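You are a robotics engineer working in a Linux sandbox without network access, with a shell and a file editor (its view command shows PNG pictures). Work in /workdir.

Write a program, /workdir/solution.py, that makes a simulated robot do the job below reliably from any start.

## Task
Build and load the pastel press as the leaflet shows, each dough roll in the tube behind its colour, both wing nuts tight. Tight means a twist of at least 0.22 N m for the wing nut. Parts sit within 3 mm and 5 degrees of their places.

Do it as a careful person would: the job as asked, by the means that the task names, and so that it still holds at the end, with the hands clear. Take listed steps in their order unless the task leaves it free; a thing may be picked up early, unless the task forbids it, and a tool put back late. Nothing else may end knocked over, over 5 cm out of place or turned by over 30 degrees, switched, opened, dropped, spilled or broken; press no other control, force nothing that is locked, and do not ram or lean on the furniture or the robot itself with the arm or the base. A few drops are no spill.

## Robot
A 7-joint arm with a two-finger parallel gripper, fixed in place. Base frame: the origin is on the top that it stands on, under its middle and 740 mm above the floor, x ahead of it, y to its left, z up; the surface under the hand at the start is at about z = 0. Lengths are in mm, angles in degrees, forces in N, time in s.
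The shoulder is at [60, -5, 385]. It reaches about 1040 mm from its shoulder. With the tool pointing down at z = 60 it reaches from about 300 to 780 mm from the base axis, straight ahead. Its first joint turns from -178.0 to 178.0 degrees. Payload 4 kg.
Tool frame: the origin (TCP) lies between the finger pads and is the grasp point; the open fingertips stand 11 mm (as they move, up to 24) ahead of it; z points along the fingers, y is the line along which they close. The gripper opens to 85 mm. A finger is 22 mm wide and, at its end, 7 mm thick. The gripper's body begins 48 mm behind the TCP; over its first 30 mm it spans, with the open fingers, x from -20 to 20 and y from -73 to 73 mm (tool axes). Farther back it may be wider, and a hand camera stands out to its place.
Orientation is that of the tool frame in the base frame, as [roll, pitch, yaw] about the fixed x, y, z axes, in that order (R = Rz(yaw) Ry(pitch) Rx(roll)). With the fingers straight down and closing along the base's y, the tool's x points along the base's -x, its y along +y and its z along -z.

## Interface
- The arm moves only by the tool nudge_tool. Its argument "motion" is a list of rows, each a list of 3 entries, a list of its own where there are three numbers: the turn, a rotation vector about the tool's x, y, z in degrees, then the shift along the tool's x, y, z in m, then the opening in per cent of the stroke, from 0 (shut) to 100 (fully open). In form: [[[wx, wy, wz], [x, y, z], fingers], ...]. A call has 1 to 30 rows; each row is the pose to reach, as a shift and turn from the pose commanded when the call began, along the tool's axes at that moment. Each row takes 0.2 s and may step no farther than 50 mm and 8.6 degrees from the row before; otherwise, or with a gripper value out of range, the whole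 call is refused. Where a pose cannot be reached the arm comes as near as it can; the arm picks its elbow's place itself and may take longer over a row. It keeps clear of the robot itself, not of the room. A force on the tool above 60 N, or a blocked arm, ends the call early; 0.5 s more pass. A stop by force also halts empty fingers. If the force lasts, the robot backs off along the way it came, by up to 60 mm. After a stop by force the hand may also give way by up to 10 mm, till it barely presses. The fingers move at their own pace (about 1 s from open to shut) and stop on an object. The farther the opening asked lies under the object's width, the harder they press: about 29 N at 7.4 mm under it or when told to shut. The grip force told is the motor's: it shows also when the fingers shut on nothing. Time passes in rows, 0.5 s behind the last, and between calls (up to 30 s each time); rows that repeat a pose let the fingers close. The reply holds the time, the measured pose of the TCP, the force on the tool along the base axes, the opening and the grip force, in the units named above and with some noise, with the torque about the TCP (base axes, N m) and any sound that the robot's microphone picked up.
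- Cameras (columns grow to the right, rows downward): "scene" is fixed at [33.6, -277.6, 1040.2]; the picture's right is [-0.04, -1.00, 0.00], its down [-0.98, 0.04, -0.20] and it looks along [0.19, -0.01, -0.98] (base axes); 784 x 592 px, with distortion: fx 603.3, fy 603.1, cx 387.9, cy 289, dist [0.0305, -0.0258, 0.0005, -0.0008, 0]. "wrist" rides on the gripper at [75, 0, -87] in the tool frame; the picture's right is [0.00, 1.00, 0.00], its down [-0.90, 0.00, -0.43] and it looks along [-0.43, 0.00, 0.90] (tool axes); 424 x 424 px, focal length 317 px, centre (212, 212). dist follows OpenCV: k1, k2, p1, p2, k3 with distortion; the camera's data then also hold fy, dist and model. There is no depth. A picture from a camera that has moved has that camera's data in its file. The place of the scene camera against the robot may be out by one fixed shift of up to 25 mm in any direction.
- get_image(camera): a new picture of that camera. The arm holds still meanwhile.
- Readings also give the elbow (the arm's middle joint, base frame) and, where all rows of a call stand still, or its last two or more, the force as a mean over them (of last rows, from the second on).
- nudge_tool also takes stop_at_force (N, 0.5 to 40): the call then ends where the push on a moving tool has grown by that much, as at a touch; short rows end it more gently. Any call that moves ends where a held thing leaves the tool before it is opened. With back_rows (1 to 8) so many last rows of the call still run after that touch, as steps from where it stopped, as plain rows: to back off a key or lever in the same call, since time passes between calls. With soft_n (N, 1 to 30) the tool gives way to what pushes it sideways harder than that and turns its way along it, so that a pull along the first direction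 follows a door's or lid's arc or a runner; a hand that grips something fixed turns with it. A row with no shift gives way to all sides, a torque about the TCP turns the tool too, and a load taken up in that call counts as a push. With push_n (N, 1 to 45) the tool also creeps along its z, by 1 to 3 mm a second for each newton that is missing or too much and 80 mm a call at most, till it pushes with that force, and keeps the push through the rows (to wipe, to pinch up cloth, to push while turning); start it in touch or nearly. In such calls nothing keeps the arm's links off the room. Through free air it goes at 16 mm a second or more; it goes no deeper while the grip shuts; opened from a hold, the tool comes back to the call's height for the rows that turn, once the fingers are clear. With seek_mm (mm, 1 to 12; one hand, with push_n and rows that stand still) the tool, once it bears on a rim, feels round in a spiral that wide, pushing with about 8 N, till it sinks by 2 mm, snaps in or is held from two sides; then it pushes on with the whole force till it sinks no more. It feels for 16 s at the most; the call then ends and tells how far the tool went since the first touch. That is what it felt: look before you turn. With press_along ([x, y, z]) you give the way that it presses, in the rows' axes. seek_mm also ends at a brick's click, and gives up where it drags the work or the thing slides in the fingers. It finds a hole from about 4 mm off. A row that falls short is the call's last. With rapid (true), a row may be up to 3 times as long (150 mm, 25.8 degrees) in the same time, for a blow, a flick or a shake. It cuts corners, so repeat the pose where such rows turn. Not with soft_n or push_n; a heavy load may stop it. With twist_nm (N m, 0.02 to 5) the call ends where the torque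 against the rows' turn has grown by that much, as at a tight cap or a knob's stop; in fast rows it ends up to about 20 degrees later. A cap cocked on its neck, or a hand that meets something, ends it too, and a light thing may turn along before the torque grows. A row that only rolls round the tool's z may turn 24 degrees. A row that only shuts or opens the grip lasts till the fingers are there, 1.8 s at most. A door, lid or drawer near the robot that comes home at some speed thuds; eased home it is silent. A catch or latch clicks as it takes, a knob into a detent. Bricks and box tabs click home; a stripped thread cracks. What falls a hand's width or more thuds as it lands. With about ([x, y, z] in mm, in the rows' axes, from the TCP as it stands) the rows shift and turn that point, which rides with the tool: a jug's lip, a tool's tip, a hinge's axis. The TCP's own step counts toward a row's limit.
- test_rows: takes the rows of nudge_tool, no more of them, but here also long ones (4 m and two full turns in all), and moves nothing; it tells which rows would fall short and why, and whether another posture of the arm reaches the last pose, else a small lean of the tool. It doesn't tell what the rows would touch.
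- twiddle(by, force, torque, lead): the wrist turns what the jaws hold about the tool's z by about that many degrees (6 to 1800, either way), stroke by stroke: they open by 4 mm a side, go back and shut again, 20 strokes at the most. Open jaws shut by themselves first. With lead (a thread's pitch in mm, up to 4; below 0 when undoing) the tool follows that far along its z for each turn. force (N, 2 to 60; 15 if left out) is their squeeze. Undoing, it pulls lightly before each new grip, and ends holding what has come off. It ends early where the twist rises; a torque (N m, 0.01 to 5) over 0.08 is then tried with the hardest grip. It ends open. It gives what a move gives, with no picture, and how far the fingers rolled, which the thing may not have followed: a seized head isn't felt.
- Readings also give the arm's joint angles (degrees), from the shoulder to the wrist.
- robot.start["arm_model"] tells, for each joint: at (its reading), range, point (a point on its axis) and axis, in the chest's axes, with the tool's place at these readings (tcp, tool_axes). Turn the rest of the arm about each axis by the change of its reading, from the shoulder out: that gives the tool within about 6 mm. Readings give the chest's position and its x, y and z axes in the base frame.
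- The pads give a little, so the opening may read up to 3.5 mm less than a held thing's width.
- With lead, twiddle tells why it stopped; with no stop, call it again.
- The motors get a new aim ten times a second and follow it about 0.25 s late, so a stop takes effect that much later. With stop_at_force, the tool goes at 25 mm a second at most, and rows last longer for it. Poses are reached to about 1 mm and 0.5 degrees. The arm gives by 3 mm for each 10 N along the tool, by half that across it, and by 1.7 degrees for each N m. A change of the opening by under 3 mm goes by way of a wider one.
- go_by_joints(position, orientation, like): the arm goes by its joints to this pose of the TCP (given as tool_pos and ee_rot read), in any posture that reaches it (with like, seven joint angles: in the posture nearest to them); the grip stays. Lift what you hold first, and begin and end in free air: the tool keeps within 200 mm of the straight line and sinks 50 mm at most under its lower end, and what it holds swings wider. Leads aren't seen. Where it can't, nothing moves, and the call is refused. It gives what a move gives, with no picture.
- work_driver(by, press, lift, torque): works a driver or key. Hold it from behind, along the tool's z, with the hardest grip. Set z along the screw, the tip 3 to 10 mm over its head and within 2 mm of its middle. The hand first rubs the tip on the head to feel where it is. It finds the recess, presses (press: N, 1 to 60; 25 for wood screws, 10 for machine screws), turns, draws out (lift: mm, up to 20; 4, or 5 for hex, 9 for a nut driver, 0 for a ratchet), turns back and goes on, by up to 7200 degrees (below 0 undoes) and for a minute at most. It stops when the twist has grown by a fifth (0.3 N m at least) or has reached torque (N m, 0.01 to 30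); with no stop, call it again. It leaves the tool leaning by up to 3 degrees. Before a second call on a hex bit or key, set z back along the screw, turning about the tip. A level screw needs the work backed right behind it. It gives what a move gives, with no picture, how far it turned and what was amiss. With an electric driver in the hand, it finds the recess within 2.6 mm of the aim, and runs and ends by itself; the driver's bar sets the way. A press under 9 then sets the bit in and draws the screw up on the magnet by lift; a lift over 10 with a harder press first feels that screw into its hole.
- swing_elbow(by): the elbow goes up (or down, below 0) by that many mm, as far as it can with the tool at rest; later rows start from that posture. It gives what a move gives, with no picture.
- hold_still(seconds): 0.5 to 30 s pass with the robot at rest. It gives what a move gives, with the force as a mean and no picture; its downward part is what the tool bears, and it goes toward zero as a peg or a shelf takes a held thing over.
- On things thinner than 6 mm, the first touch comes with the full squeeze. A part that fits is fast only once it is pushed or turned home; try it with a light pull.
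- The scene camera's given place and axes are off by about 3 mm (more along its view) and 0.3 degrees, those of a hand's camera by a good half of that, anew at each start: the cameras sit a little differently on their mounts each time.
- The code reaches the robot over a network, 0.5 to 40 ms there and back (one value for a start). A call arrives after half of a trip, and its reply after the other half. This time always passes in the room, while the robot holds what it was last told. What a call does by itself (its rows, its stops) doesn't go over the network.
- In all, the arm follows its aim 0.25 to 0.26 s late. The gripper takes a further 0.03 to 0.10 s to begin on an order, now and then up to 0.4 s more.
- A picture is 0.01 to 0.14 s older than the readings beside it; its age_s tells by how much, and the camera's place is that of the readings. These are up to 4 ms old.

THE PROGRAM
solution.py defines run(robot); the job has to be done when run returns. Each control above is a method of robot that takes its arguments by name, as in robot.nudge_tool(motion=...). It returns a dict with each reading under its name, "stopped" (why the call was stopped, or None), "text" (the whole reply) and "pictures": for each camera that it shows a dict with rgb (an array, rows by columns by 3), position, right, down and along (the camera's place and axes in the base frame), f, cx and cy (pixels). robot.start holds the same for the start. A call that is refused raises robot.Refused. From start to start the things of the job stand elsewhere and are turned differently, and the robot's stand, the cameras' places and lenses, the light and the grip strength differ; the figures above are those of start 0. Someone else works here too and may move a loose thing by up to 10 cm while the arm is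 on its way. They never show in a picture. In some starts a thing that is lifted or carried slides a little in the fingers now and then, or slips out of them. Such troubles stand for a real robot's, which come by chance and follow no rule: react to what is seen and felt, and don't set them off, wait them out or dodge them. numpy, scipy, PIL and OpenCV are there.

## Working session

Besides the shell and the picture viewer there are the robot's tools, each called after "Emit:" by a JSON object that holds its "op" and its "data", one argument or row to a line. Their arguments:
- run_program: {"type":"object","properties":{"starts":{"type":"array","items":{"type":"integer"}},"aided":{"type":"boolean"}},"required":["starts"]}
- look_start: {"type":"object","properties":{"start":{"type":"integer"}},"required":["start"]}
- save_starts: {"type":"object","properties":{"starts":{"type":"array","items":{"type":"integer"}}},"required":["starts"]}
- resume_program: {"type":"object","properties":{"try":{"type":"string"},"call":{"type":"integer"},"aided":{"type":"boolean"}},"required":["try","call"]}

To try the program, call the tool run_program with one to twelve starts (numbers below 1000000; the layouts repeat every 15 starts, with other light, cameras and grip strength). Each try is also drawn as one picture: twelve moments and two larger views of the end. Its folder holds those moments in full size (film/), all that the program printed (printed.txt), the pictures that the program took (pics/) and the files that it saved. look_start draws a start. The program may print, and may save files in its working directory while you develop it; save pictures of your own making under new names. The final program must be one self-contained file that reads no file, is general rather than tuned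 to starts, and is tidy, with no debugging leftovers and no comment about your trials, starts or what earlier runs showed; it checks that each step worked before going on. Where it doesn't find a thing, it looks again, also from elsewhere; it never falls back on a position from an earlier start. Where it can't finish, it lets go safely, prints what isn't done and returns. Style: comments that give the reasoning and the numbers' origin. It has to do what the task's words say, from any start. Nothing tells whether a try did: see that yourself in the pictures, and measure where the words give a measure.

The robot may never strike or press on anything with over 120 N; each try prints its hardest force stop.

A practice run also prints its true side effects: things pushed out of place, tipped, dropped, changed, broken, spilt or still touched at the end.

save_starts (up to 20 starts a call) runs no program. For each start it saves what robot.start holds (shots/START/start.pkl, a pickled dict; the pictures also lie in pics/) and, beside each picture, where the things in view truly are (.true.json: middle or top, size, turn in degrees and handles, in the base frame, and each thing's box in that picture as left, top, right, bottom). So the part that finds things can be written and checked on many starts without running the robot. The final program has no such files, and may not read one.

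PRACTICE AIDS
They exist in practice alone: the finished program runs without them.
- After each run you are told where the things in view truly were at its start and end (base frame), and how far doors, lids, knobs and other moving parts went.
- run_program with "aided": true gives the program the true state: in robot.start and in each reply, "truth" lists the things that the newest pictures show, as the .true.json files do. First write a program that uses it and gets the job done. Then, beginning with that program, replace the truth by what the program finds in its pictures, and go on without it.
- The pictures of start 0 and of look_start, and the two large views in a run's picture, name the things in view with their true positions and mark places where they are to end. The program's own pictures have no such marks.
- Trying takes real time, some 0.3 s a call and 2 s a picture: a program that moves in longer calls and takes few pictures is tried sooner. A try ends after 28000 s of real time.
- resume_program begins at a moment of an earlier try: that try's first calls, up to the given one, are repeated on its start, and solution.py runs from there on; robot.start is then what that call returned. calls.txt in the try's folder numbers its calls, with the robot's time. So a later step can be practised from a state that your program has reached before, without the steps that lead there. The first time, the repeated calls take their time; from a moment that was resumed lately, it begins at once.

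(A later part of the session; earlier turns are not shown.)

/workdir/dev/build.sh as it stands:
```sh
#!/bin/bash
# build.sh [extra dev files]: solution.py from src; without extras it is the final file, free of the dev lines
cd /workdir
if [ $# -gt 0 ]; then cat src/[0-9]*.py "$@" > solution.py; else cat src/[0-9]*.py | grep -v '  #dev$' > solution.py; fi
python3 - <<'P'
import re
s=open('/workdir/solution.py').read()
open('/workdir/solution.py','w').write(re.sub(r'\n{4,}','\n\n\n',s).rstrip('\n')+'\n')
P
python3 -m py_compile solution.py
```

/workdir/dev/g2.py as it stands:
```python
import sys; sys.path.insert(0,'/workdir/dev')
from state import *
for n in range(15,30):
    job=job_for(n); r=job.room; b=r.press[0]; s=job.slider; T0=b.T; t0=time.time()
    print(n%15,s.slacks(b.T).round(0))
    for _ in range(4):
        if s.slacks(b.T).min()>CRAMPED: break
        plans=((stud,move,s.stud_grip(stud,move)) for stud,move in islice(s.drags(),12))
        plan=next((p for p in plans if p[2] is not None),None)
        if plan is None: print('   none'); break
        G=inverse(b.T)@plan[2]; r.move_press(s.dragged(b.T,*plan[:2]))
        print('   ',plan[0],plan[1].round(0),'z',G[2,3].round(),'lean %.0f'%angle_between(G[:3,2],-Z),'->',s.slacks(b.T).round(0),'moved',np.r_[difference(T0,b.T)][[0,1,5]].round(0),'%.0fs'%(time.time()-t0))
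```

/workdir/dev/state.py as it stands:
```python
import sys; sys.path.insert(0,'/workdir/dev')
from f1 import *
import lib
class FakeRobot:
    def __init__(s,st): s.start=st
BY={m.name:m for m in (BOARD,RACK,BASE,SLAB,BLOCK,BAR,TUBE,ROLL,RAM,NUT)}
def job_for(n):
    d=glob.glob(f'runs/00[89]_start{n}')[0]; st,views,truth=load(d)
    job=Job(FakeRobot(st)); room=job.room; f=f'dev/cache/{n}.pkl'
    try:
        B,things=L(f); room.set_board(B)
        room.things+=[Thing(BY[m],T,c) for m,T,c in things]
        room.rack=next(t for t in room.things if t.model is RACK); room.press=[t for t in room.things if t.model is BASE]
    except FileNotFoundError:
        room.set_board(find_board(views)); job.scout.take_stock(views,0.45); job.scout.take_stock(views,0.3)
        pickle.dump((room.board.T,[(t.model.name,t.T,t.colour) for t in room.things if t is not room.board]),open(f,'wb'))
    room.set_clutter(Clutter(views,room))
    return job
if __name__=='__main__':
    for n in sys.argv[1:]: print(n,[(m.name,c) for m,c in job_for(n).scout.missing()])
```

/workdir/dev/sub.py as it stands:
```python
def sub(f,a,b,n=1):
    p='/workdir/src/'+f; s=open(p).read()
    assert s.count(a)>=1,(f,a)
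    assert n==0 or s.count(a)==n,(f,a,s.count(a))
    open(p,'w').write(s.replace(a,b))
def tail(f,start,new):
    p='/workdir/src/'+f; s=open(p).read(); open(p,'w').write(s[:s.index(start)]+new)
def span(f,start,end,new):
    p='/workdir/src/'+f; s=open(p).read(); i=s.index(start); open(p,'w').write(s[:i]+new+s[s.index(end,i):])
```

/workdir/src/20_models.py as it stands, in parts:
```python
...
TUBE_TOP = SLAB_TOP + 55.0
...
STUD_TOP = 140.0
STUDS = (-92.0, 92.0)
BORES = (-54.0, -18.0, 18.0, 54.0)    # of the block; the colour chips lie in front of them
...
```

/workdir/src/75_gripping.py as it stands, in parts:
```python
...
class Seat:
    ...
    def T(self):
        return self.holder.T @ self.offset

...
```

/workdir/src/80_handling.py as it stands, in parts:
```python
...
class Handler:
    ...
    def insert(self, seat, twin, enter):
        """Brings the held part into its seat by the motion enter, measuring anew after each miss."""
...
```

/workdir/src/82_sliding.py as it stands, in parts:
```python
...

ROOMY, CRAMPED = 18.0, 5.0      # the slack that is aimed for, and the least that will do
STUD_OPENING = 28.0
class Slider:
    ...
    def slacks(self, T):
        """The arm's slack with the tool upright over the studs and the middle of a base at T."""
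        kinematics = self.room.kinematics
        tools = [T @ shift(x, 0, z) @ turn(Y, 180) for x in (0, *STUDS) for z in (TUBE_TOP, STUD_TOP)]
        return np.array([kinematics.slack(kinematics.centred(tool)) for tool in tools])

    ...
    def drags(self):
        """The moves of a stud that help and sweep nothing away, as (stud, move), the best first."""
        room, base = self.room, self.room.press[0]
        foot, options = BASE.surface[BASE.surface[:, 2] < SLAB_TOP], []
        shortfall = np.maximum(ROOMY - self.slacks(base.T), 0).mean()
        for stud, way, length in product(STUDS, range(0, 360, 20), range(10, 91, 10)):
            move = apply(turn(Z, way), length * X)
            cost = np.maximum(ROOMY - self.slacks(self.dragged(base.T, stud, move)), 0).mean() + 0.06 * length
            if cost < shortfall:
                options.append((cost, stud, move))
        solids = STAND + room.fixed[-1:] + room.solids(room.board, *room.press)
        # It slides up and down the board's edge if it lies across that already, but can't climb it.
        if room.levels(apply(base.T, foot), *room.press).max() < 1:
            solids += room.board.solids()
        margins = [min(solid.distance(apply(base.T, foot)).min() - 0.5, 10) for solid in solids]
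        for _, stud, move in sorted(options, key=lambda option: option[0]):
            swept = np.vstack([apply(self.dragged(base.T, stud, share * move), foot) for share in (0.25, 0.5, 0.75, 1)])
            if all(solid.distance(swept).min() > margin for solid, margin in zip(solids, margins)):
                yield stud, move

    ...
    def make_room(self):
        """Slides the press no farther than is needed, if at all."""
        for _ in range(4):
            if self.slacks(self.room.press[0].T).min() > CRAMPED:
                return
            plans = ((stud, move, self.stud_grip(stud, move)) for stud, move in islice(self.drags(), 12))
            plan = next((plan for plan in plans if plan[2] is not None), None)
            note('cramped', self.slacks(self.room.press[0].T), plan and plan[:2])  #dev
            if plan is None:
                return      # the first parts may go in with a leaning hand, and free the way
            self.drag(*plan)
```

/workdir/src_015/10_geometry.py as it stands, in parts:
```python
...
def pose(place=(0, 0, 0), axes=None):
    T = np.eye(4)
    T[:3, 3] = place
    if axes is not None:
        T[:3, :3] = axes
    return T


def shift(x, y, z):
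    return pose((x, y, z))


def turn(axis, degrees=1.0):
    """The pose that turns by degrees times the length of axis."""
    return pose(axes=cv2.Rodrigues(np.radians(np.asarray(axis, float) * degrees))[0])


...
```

```bash
cd /workdir && cat src/60_finding.py src/62_clutter.py; cat dev/f5.py dev/f9.py
```

```text
# ---------------------------------------------------------------------------
# Finding: colours tell where a part may be, and its edges tell whether it is.
# ---------------------------------------------------------------------------

COLOURS = {RACK: ("rack",), BASE: ("green",), SLAB: ("white",), BLOCK: ("walnut",), BAR: ("steel",),
           TUBE: ("brass",), ROLL: DOUGH, RAM: ("black",), NUT: ("steel",)}
WOODS = ("board", "rack", "walnut")
GROUND = WOODS + ("green",)
NUT_TOP = np.vstack([circle(0, 0, NUT_HEIGHT, r, 3)[0] for r in (7, 10)]
                    + [line((12 * side, 0, 20), (22 * side, 0, 22), 1)[0] for side in (-1, 1)])
LABEL = box((-80, 80), (-9.5, 9.5), (-1, 1))    # the strip with the colour chips


def stance(model, rotation):
    """The pose in which the part, turned like that, rests on z = 0 with its middle over the origin."""
    T = rotation @ pose(-model.middle)
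    return shift(0, 0, -apply(T, model.surface)[:, 2].min()) @ T


# The ways a part can rest, each with the turn about the vertical after which it looks the same.
# A ram lies on its head's rim and its stem's end, 3.5 mm lower over 26 mm: 7.7 degrees.
STANCES = {model: [(stance(model, np.eye(4)), 0 if model.is_round else 180)] for model in COLOURS}
STANCES[TUBE].append((stance(TUBE, turn(Y, 90)), 180))
STANCES[ROLL].append((stance(ROLL, turn(Y, 90)), 180))
STANCES[RAM] += [(stance(RAM, turn(Y, 180)), 0), (stance(RAM, turn(Y, 82.3)), 360)]


def colours_of(thing):
    return (thing.colour,) if thing.colour else COLOURS[thing.model]


class Map:
    """A level grid of places, for pooling what several views show."""

    def __init__(self, T, x, y, step):
        self.T, self.step = T, step
        u, v = np.meshgrid(np.arange(*x, step), np.arange(*y, step))
        self.places = apply(T, np.dstack([u, v, 0 * u]))

    def cells(self, points):
        """Row and column of the places nearest to the points."""
        corner = apply(inverse(self.T), self.places[0, 0])
        return np.round((apply(inverse(self.T), points) - corner)[..., 1::-1] / self.step).astype(int)

    def holds(self, point):
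        cell = self.cells(point)
        return (cell >= 0).all() and (cell < self.places.shape[:2]).all()

    def pool(self, views, hidden, colours, z):
        """The mean likeness at that height over the views, and where any of them sees it.

        Views agree on a place only if it is in the thing, so this is about its cross-section.
        """
        total, count = np.zeros((2,) + self.places.shape[:2], np.float32)
        for view, mask in zip(views, hidden):
            pixels = view.project(self.places + z * Z)
            seen = view.inside(pixels) & (view.sample(pixels, mask) == 0)
            total += seen * view.sample(pixels, view.likeness(colours))
            count += seen
        return total / np.maximum(count, 1), count > 0

    def match(self, layers, yaws, count):
        """The best places and yaws for a pattern: [(picture, solid, weight in it, weight round it)]."""
        reach = int((max(np.linalg.norm(s.T[:2, 3]) + np.hypot(*s.half[:2]) for _, s, _, _ in layers) + 15) / self.step)
        u, v = np.meshgrid(*[np.arange(-reach, reach + 1) * self.step] * 2)
        scores = []
        for yaw in yaws:
            score = 0
            for picture, solid, inside, around in layers:
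                grid = apply(turn(Z, -yaw), np.dstack([u, v, 0 * u])) + solid.T[2, 3] * Z
                distance = solid.distance(grid)
                inner, ring = distance < 0, (distance > 3) & (distance < 15)
                kernel = inside * inner / inner.sum() + around * ring / ring.sum()
                score += cv2.filter2D(picture, -1, kernel.astype(np.float32), borderType=cv2.BORDER_CONSTANT)
            scores.append(score)
        best, turned = np.max(scores, 0), np.argmax(scores, 0)
        peaks = np.argwhere((best == ndimage.maximum_filter(best, int(20 / self.step) | 1)) & (best > 0.15))
        peaks = sorted(map(tuple, peaks), key=lambda i: -best[i])[:count]
        return [flat_pose(*self.places[i][:2], 0, heading(self.T[:3, 0]) + yaws[turned[i]]) for i in peaks]


def find_board(views):
    """The pose of the wooden board on the green table, or None."""
    grid = Map(np.eye(4), (-700, 1100), (-1000, 1000), 8)
    hidden = [view.cover(view.hand + STAND) for view in views]
    wood, green = (grid.pool(views, hidden, colours, BOARD_TOP)[0] for colours in (WOODS, ("green",)))
    found = []
    # The floor is of wood too, but has no green round it. What is hidden counts neither way.
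    for T in grid.match([(wood, BOARD.solids[0], 0.7, -1), (green, BOARD.solids[0], -0.3, 0.5)], range(0, 180, 2), 5):
        T = fit(views, BOARD, T, (15, 15, 0.01, 0.01, 0.01, 2), STAND, (12, 8, 5, 3, 2, 1.5))
        inner, outer = (apply(T, BOARD.points * (1 + s / 380, 1 + s / 115, 1)) for s in (-8, 8))
        borders = [v.sample(v.project(inner), v.likeness(WOODS)) * v.sample(v.project(outer), v.likeness(("green",)))
                   * v.sees(outer) for v in views]
        found.append((np.max(borders, 0).mean(), T))
    share, T = max(found, key=lambda entry: entry[0], default=(0, None))
    if share < 0.4:
        return None
    # Its y is to point away from the robot, to the leaflets.
    return T if apply(inverse(T), (0, 0, 0))[1] < 0 else T @ turn(Z, 180)


def colour_match(views, thing, others):
    """How well the part's colour fills its outline and stays within it, up to 1."""
    fill, spill = [], []
    for view in views:
        own = view.cover(thing.solids())
        if own.any():
            likeness = view.likeness(colours_of(thing))
            pixels = np.argwhere(cv2.erode(own, np.ones((3, 3))))
            pixels = pixels[::len(pixels) // 600 + 1]
            far = view.eye + 2000 * view.ray(pixels[:, ::-1])
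            front = np.max([solid.crossing(far, view.eye) for solid in thing.solids()], 0)
            fill.append(likeness[tuple(pixels[view.sees(far + front[:, None] * (view.eye - far), others)].T)])
            ring = cv2.dilate(own, np.ones((13, 13))) > cv2.dilate(own, np.ones((5, 5)))
            ring &= cv2.dilate(view.cover(view.hand + others), np.ones((3, 3))) == 0
            # Round a part there is table or wood, unlike round the drawings on the leaflets.
            spill.append(np.maximum(likeness, 0.5 * (1 - view.likeness(GROUND)))[ring])
    if not fill:
        return 0.0
    fill, spill = (np.concatenate(part).sum() / (sum(map(len, part)) + 10) for part in (fill, spill))
    # The base is the table's colour, and the rack nearly the board's.
    return fill - (0 if thing.model in (BASE, RACK) else spill)


class Finder:
    """Finds parts in views, given what is known of the room."""

    def __init__(self, room):
        self.room = room

    def others(self, thing):
        return STAND + self.room.solids(thing, self.room.board, self.room.rack)

    def facing(self, views, thing):
        """The views that show some of the thing."""
        points = apply(thing.T, thing.model.surface[::7])
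        return [v for v in views if v.sees(points, STAND).mean() > 0.25]

    def underside(self, thing):
        """The thing's lowest points, and the levels of what lies under them."""
        points = apply(thing.T, thing.model.surface)
        if thing.model.radius > 40:
            low = points[thing.model.surface[:, 2] < 0.5]
        else:
            low = points[points[:, 2] < points[:, 2].min() + 1.5]
        return low, np.full(len(low), BOARD_TOP) if self.room.in_rack(thing) else self.room.levels(low, thing)

    def rested(self, thing):
        """The thing's pose set on what lies under it, and how far from that it may be."""
        low, levels = self.underside(thing)
        if thing.model.radius > 40 and (np.ptp(levels) > 1 or thing.model is BASE):
            return thing.T, (6, 6, 3, 4, 4, 6)
        rest = min((rest for rest, _ in STANCES[thing.model]), key=lambda R: abs(R[2, 2] - thing.T[2, 2]))
        along = thing.T @ inverse(rest)
        T = flat_pose(*thing.middle[:2], np.median(levels), heading(along[:3, 0])) @ rest
        # Only a lying part can well bridge two levels.
        bridging = np.ptp(levels) > 1 and abs(T[2, 2]) < 0.5
        return T, (6, 6, 3, 8, 8, 10) if bridging else (6, 6, 0.4, 0.05, 0.05, 10)

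    def leanings(self, model, seed):
        """The poses in which a long part may rest there: flat, or tipped over an edge under it."""
        low, levels = self.underside(Thing(model, seed))
        low = np.c_[low[:, :2] - seed[:2, 3], np.ones(len(low))]
        downhill = unit(-(levels - levels.mean()) @ low[:, :2])
        poses = []
        # Its underside is the plane over all these levels that is lowest at its weight, which is
        # tried 8 mm to either side as its place is not sure yet.
        for weight in (-8 * downhill, 8 * downhill):
            gx, gy, z = optimize.linprog([*weight, 1], -low, -levels, bounds=[(-0.5, 0.5)] * 2 + [(0, 99)]).x
            T = pose((*seed[:2, 3], z)) @ turn(np.degrees(np.arctan([gy, -gx, 0]))) @ pose(axes=seed[:3, :3])
            if not poses or np.abs(T - poses[0]).max() > 0.05:
                poses.append(T)
        return poses

    def refine(self, views, thing, reaches=(5, 3, 2, 1.5, 1.5)):
        """Fits the thing to the views; gives how well it then matches them, up to 1."""
        others = self.others(thing)
        for stage in (reaches[:-2], reaches[-2:]):
            T, spread = self.rested(thing)
            thing.T = fit(views, thing.model, T, spread, others + self.room.rack_top(thing), stage)
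        return self.score(views, thing)

    def score(self, views, thing):
        others = self.others(thing)
        edges = support(views, thing.model, thing.T, others + self.room.rack_top(thing))[0]
        return edges * np.sqrt(max(colour_match(views, thing, others), 0))

    def seeds(self, views, model, colours, grid, count):
        """Rough level poses where these colours lie in the model's shape."""
        hidden = [cv2.dilate(v.cover(v.hand + self.others(None)), np.ones((5, 5))) for v in views]
        if model is BASE:
            label, chips = (grid.pool(views, hidden, c, PLATE_TOP + 5)[0] for c in (DOUGH, DOUGH[:3]))
            labels = grid.match([(label, LABEL, 0.6, -0.6), (chips, LABEL, 1, -1.5)], range(0, 180, 3), count)
            return [T @ turn(Z, flip) @ shift(0, -CHIP_Y, 0) for T in labels for flip in (0, 180)]
        if model is RACK:
            # In warm light its wood is much like the board's, but its row of tubes stands out.
            wood, brass = grid.pool(views, hidden, colours, 18)[0], grid.pool(views, hidden, ("brass",), 40)[0]
            row = box((-89, 89), RACK_ROWS["tube"] + np.array([-11, 11]), (-1, 1))
            return grid.match([(wood, RACK.solids[0], 1, -1), (brass, row, 2, -3)], range(0, 360, 3), count)
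        ground, seen = grid.pool(views, hidden, GROUND, BOARD_TOP)
        if model.radius > 40:
            picture, body = grid.pool(views, hidden, colours, model.size[2])[0], model.solids[0]
            return grid.match([(picture, body, 1, -1), (seen - ground, body, 0, -0.4)], range(0, 180, 3), count)
        # Whichever way a small part rests on the table, board or rack, one of these heights cuts it.
        picture = np.max([grid.pool(views, hidden, colours, z)[0] for z in (12, 20, 30)], 0)
        disc = cylinder(10, (-1, 1))
        spots = grid.match([(picture, disc, 1, -0.7), (seen - ground, disc, 0, -0.6)], [0], count)
        if self.room.rack and model in (TUBE, ROLL):
            holes = [self.room.rack.T @ shift(x, RACK_ROWS[model.name], -BOARD_TOP) for x in RACK_COLUMNS]
            spots += [T for T in holes if grid.holds(T[:3, 3])]
        return spots

    def centred(self, views, model, colours, seed, rest, period):
        """The pose near the seed at which a small part, resting like that, is fullest of its colour."""
        offsets = np.array([(x, y, 0) for x in range(-14, 15, 2) for y in range(-14, 15, 2)])
        start = self.rested(Thing(model, seed @ rest))[0]
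        hand = [cv2.dilate(v.cover(v.hand + self.others(None)), np.ones((3, 3))) for v in views]
        # Its shaded sides may have lost their colour, but they aren't table or wood either.
        maps = [np.where(mask, 0.6, v.likeness(colours) + 1 - v.likeness(GROUND)) for v, mask in zip(views, hand)]
        # A nut's sides mirror what it lies on; only its top looks like steel.
        points = NUT_TOP if model is NUT else model.surface[::len(model.surface) // 90 + 1]
        best = -1, start
        for yaw in range(0, period or 1, 12):
            T = moved_about(start, seed[:3, 3], np.r_[0, 0, 0, 0, 0, yaw])
            pixels = [v.project(apply(T, points) + offsets[:, None]) for v in views]
            fill = sum(np.where(v.inside(p), v.sample(p, m), 0.6).mean(1) for v, p, m in zip(views, pixels, maps))
            if fill.max() > best[0]:
                best = fill.max(), pose(offsets[fill.argmax()]) @ T
        return best[1]

    def candidates(self, views, model, colour, grid, count):
        """Things of that model and colour as the views show them, with their scores, the best first."""
        colours, found = colours_of(Thing(model, None, colour)), []
        for seed in self.seeds(views, model, colours, grid, count):
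            showing = self.facing(views, Thing(model, seed))
            if not showing:
                continue
            if model.radius > 40:
                poses = self.leanings(model, seed)
            else:
                poses = [self.centred(showing, model, colours, seed, *stance) for stance in STANCES[model]]
            things = [Thing(model, T, colour) for T in poses]
            tried = [(self.refine(showing, thing, (7, 5, 3, 2, 1.5, 1.5)), thing) for thing in things]
            score, thing = max(tried, key=lambda entry: entry[0])
            # A chance likeness seldom falls on one of the rack's holes.
            found.append((score * (1.4 if self.room.in_rack(thing) else 1), thing))
        return sorted(found, key=lambda entry: -entry[0])


class Clutter:
    """What else stands on the table, such as leaflets and cloths: whatever hides its green in all views."""

    radius = 3000.0

    def __init__(self, views, room):
        self.T = room.board.T
        self.grid = Map(self.T, (-840, 840), (-600, 350), 6)
        self.is_trusted = True
        ground = np.zeros(self.grid.places.shape[:2], bool)
        if room.clutter and room.clutter.is_trusted:
            ground |= room.clutter.ground
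        for view in views:
            pixels = view.project(self.grid.places)
            known = cv2.dilate(view.cover(STAND + room.solids()), np.ones((7, 7)))
            bare = np.maximum(view.likeness(("green",)), known) * (1 - view.cover(view.hand))
            ground |= view.inside(pixels) & (view.sample(pixels, bare) > 0.5)
        # Green in a leaflet's drawings is no table, and a stain of paint is no obstacle.
        self.ground = ndimage.binary_closing(ndimage.binary_opening(ground, iterations=1), iterations=3)
        y = apply(inverse(self.T), self.grid.places)[..., 1]
        # Behind the board stand leaflets that lean back at 50 degrees, up to 250 mm; a heap of cloth is 70.
        behind = np.cumsum(~self.ground & (y > 135), 0) > 0
        depth = ndimage.maximum_filter1d(np.cumsum(behind, 0) * self.grid.step, 9, axis=1)
        self.heights = np.maximum(np.minimum(1.35 * depth, 270), 70 * (~self.ground & (y <= 135)))
        above = np.arange(0, 330, self.grid.step) >= self.heights[..., None]
        self.clearance = (ndimage.distance_transform_edt(above) - 0.5) * self.grid.step

    def distance(self, points):
        cells = np.c_[self.grid.cells(points), np.round(points[:, 2] / self.grid.step).astype(int)]
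        return self.clearance[tuple(np.clip(cells, 0, np.array(self.clearance.shape) - 1).T)]

    def is_bare(self, points):
        """Whether the table or the board was seen under each point."""
        return self.ground[tuple(np.clip(self.grid.cells(points), 0, np.array(self.ground.shape) - 1).T)]
import sys; sys.path.insert(0,'/workdir/dev')
from state import *
for n in sys.argv[1:]:
    d=glob.glob(f'runs/00[89]_start{n}')[0]; st,views,truth=load(d); t0=time.time()
    job=Job(FakeRobot(st)); room=job.room; room.set_board(find_board(views)); log=[]
    globals()['note']=lambda *a: log.append(a)
    import lib; lib.note=lambda *a: log.append(a)
    job.scout.take_stock(views,SURE); m1=[m.name for m,c in job.scout.missing()]
    job.scout.take_stock(views,LIKELY)
    bad=[]
    for t in room.things[1:]:
        e=min([np.linalg.norm(t.middle-u['centre']) for u in truth if t.model.name in u['name']]+[99])
        if e>6: bad.append((str(t),round(e)))
    sc={}
    for a in log:
        if a[0]=='found': sc.setdefault(a[1].model.name[:4],[]).append(a[2])
    print(n,m1,[m.name for m,c in job.scout.missing()],bad,{k:float(min(v)) for k,v in sc.items()},'%.0fs'%(time.time()-t0),flush=True)
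# survey of recorded runs, offline: f9.py run [run...]
import sys; sys.path.insert(0,'/workdir/dev')
from state import *
import lib
def load2(run,upto=12):
    recs=list(islice(records(run if run.startswith('/') else '/workdir/runs/'+run),upto+1)); st=recs[0][3]
    views=[]; op=85
    for n,name,kw,r in recs:
        if name=='get_image' and 'wrist' in r['pictures']:
            v=View(r['pictures']['wrist']); v.hand=hand_in_view(v.tool,85); views.append(v)
    cast=colour_cast(views)
    for v in views: v.remove_cast(cast) if hasattr(v,'remove_cast') else v.tone.__isub__(cast)
    truth=list(st['truth'])
    for r in recs:
        for t in r[3].get('truth',[]):
            if not any(u['centre']==t['centre'] for u in truth): truth.append(t)
    return st,views,truth,cast
if __name__=='__main__':
    st,views,truth,cast=load2(sys.argv[1]); print(cast,len(views))
    job=Job(FakeRobot(st)); room=job.room; room.set_board(find_board(views))
    tr=[t for t in truth if 'slab' in t['name']][0]; print(tr)
    for v in views:
        p=v.project(np.array([tr['centre']])+(0,0,8)); print(v.inside(p),v.sample(p,v.rgb),v.sample(p,v.tone),v.sample(p,v.likeness(('white',))))
    for s,t in job.scout.finder.candidates(views,SLAB,None,job.scout.whole_map(),4): print(round(s,2),desc(t.T))
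```

```bash
cd /workdir && python3 - <<'E'
import sys; sys.path.insert(0,'dev')
from sub import *
sub('82_sliding.py','ROOMY, CRAMPED = 18.0, 5.0 ','ROOMY, CRAMPED = 10.0, 2.0 ')
sub('82_sliding.py','''        """The arm's slack with the tool upright over the studs and the middle of a base at T."""
        kinematics = self.room.kinematics
        tools = [T @ shift(x, 0, z) @ turn(Y, 180) for x in (0, *STUDS) for z in (TUBE_TOP, STUD_TOP)]''','''        """The arm's slack with the tool upright over the tubes and studs of a base at T."""
        kinematics = self.room.kinematics
        places = [(x, 0, TUBE_TOP) for x in BORES] + [(x, 0, STUD_TOP) for x in STUDS]
        tools = [T @ pose(place) @ turn(Y, 180) for place in places]''')
E
dev/build.sh dev/log.py; python3 dev/g2.py | grep -B1 -A0 "^  "; cat dev/lib.py dev/f1.py | head -60
```

```text
0 [-11. -13. -11.  -7.  -1.   5.]
    92.0 [ 16. -89.   0.] z 75.0 lean 40 -> [ 7. 15. 26. 38.  5. 56.] moved [29. 51. 23.] 1s
--
12 [-29. -14.   2.  18. -36.  40.]
    -92.0 [80.  0.  0.] z 75.0 lean 40 -> [10. 17. 25. 36. 11. 40.] moved [ 32. -29.  26.] 1s
--
14 [-4.  2. 10. 21. -2. 38.]
    -92.0 [ 28. -10.   0.] z 75.0 lean 40 -> [10. 13. 19. 26. 14. 41.] moved [  9. -13.   9.] 1s
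import glob,pickle,sys
for f in sorted(glob.glob('/workdir/src/[0-9]*.py')): exec(compile(open(f).read(),f,'exec'))
exec(open('/workdir/dev/log.py').read())
_snap=snap
def note(*a): pass
def show(*a): pass
def snap(*a): pass
np.set_printoptions(precision=2,suppress=True,linewidth=200)
def L(f): return pickle.load(open(f,'rb'))
def save(f,im): cv2.imwrite(f,np.clip(im,0,255).astype('u1')[...,::-1])
def draw(v,things,s=2,others=(),crop=None,label=None):
    im=cv2.resize(np.clip(v.rgb,0,255).astype('u1'),None,fx=s,fy=s,interpolation=cv2.INTER_CUBIC)
    allp=[]
    for t in things:
        ot=[q for u in things if u is not t for q in u.solids()]+list(others)
        P,px,n=v.contour(t.model,t.T,ot)
        if not len(P): continue
        allp.append(px)
        o,w=v.find_edges(px,n,1.5)
        for p,oo,ww in zip(px,o,w):
            q=np.round((p+0.5)*s-0.5).astype(int)
            c=(0,255,0) if ww>0 and abs(oo)<0.5 else ((255,255,0) if ww>0 and abs(oo)<1.2 else (255,0,0))
            im[q[1]:q[1]+1+(s>2),q[0]:q[0]+1+(s>2)]=c
    if crop:
        c=v.project(things[0].middle)*s; h=crop*s//2
        im=np.pad(im,((h*2,h*2),(h*2,h*2),(0,0)))
        c=np.clip(c,-h,424*s+h).astype(int)+2*h
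        im=im[c[1]-h:c[1]+h,c[0]-h:c[0]+h].copy()
    if label: cv2.putText(im,label,(3,12),0,0.45,(255,0,255))
    return im
def grid(ims,cols):
    h=max(i.shape[0] for i in ims);w=max(i.shape[1] for i in ims)
    W=np.zeros((h*((len(ims)+cols-1)//cols),w*cols,3),'u1')
    for k,i in enumerate(ims): W[k//cols*h:k//cols*h+i.shape[0],k%cols*w:k%cols*w+i.shape[1]]=i
    return W
def desc(T): return '%s yaw %.2f tilt %s'%(T[:3,3],heading(T[:3,0]),np.degrees(T[:2,2]))
def records(run):
    f=open(glob.glob(f'/workdir/runs/{run}*')[0]+'/log.pkl','rb') if not run.startswith('/') else open(run+'/log.pkl','rb')
    while True:
        try: yield pickle.load(f)
        except Exception: return
def reading(r): return pose(r['tool_pos'],Rotation.from_euler('xyz',r['ee_rot'],degrees=True).as_matrix())
import sys; sys.path.insert(0,'/workdir/dev')
from lib import *
import time
def load(d):
    recs=list(records('/workdir/'+d)); st=recs[0][3]
    views=[View(r['pictures']['wrist']) for n,name,kw,r in recs if name=='get_image' and 'wrist' in r['pictures']]
    for v in views: v.hand=hand_in_view(v.tool,85)
    cast=colour_cast(views)
    for v in views: v.remove_cast(cast)
    truth=list(st['truth'])
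    for r in recs:
        for t in r[3].get('truth',[]):
            if 'nut' in t['name'] and not any(u['centre']==t['centre'] for u in truth): truth.append(t)
    return st,views,truth
if __name__=='__main__':
  for d in sorted(glob.glob('runs/00[89]_*'),key=lambda d:d[-2:]):
    if len(sys.argv)>1 and d[-2:] not in sys.argv[1:]: continue
    st,views,truth=load(d); t0=time.time()
```

```bash
cd /workdir && sed -i 's/range(10, 91, 10)/range(10, 51, 10)/; s/for _ in range(4):/for _ in range(5):/' src/82_sliding.py && python3 dev/g2.py | grep -B1 -A0 "^  "; (python3 dev/f5.py 15 16 17 18 19 20 21 22 > /tmp/f5a.txt 2>&1 &) ; python3 dev/f5.py 23 24 25 26 27 28 29 > /tmp/f5b.txt 2>&1; sleep 45; cat /tmp/f5a.txt /tmp/f5b.txt
```

```text
0 [-11. -13. -11.  -7.  -1.   5.]
    92.0 [  9. -49.   0.] z 75.0 lean 40 -> [-3.  1.  8. 18.  0. 33.] moved [15. 26. 14.] 1s
    -92.0 [ 15. -26.   0.] z 75.0 lean 40 -> [ 9. 10. 14. 20. 15. 32.] moved [14. 41.  4.] 1s
--
12 [-29. -14.   2.  18. -36.  40.]
    -92.0 [47. 17.  0.] z 75.0 lean 40 -> [-3.  9. 22. 37. -8. 40.] moved [ 36. -12.  12.] 0s
    -92.0 [30.  0.  0.] z 75.0 lean 40 -> [11. 20. 31. 42.  9. 40.] moved [ 47. -24.  22.] 1s
--
14 [-4.  2. 10. 21. -2. 38.]
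    -92.0 [ 28. -10.   0.] z 75.0 lean 40 -> [10. 13. 19. 26. 14. 41.] moved [  9. -13.   9.] 1s
15 [] [] [('rack', 99), ('wing nut', 99), ('wing nut', 99)] {'base': 0.69, 'rack': 0.8, 'bloc': 0.76, 'bar': 0.86, 'slab': 0.85, 'tube': 0.93, 'roll': 0.63, 'ram': 0.71, 'wing': 0.61} 48s
16 [] [] [('rack', 99)] {'base': 0.75, 'rack': 0.83, 'bloc': 0.6, 'bar': 0.75, 'slab': 0.78, 'tube': 0.97, 'roll': 0.88, 'ram': 0.62, 'wing': 0.62} 46s
17 [] [] [('rack', 99), ('wing nut', 99), ('wing nut', 99)] {'base': 0.72, 'rack': 0.77, 'bloc': 0.65, 'bar': 0.86, 'slab': 0.78, 'tube': 0.87, 'roll': 0.62, 'ram': 0.62, 'wing': 0.65} 42s
18 [] [] [('base', 8), ('rack', 99), ('wing nut', 99)] {'base': 0.78, 'rack': 0.83, 'bloc': 0.51, 'bar': 0.85, 'slab': 0.81, 'tube': 0.97, 'roll': 0.93, 'ram': 0.56, 'wing': 0.53} 44s
19 [] [] [('rack', 99), ('wing nut', 99), ('wing nut', 99)] {'base': 0.74, 'rack': 0.83, 'bloc': 0.68, 'bar': 0.92, 'slab': 0.87, 'tube': 0.92, 'roll': 0.6, 'ram': 0.48, 'wing': 0.66} 38s
20 [] [] [('rack', 99), ('wing nut', 99), ('wing nut', 99)] {'base': 0.84, 'rack': 0.86, 'bloc': 0.79, 'bar': 0.9, 'slab': 0.87, 'tube': 0.95, 'roll': 0.72, 'ram': 0.68, 'wing': 0.67} 43s
21 [] [] [('rack', 99), ('wing nut', 99)] {'base': 0.81, 'rack': 0.84, 'bloc': 0.68, 'bar': 0.86, 'slab': 0.9, 'tube': 1.02, 'roll': 0.91, 'ram': 0.63, 'wing': 0.6} 41s
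22 [] [] [('rack', 99)] {'base': 0.74, 'rack': 0.79, 'bloc': 0.69, 'bar': 0.78, 'slab': 0.91, 'tube': 0.98, 'roll': 0.61, 'ram': 0.59, 'wing': 0.56} 40s
23 [] [] [('rack', 99)] {'base': 0.7, 'rack': 0.69, 'bloc': 0.72, 'bar': 0.82, 'slab': 0.89, 'tube': 0.84, 'roll': 0.56, 'ram': 0.47, 'wing': 0.55} 50s
24 ['ram'] [] [('rack', 99), ('wing nut', 99), ('wing nut', 99)] {'base': 0.79, 'rack': 0.86, 'bloc': 0.67, 'bar': 0.83, 'slab': 0.8, 'tube': 0.85, 'roll': 0.81, 'ram': 0.41, 'wing': 0.63} 47s
25 [] [] [('rack', 99), ('wing nut', 84)] {'base': 0.78, 'rack': 0.8, 'bloc': 0.66, 'bar': 0.88, 'slab': 0.75, 'tube': 0.9, 'roll': 0.76, 'ram': 0.61, 'wing': 0.58} 42s
26 [] [] [('rack', 99), ('wing nut', 99), ('wing nut', 99)] {'base': 0.68, 'rack': 0.8, 'bloc': 0.74, 'bar': 0.92, 'slab': 0.64, 'tube': 0.63, 'roll': 0.61, 'ram': 0.59, 'wing': 0.67} 42s
27 [] [] [('rack', 99), ('wing nut', 99), ('wing nut', 99)] {'base': 0.71, 'rack': 0.82, 'bloc': 0.74, 'bar': 0.76, 'slab': 0.86, 'tube': 0.9, 'roll': 0.74, 'ram': 0.51, 'wing': 0.62} 37s
28 [] [] [('base', 7), ('rack', 99), ('wing nut', 99)] {'base': 0.69, 'rack': 0.79, 'bloc': 0.73, 'bar': 0.95, 'slab': 0.45, 'tube': 0.76, 'roll': 0.44, 'ram': 0.56, 'wing': 0.64} 42s
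29 [] [] [('rack', 99)] {'base': 0.73, 'rack': 0.87, 'bloc': 0.54, 'bar': 0.74, 'slab': 0.65, 'tube': 0.9, 'roll': 0.66, 'ram': 0.66, 'wing': 0.62} 44s
```

```bash
cd /workdir && dev/build.sh dev/log.py
```

```text
(no output)
```

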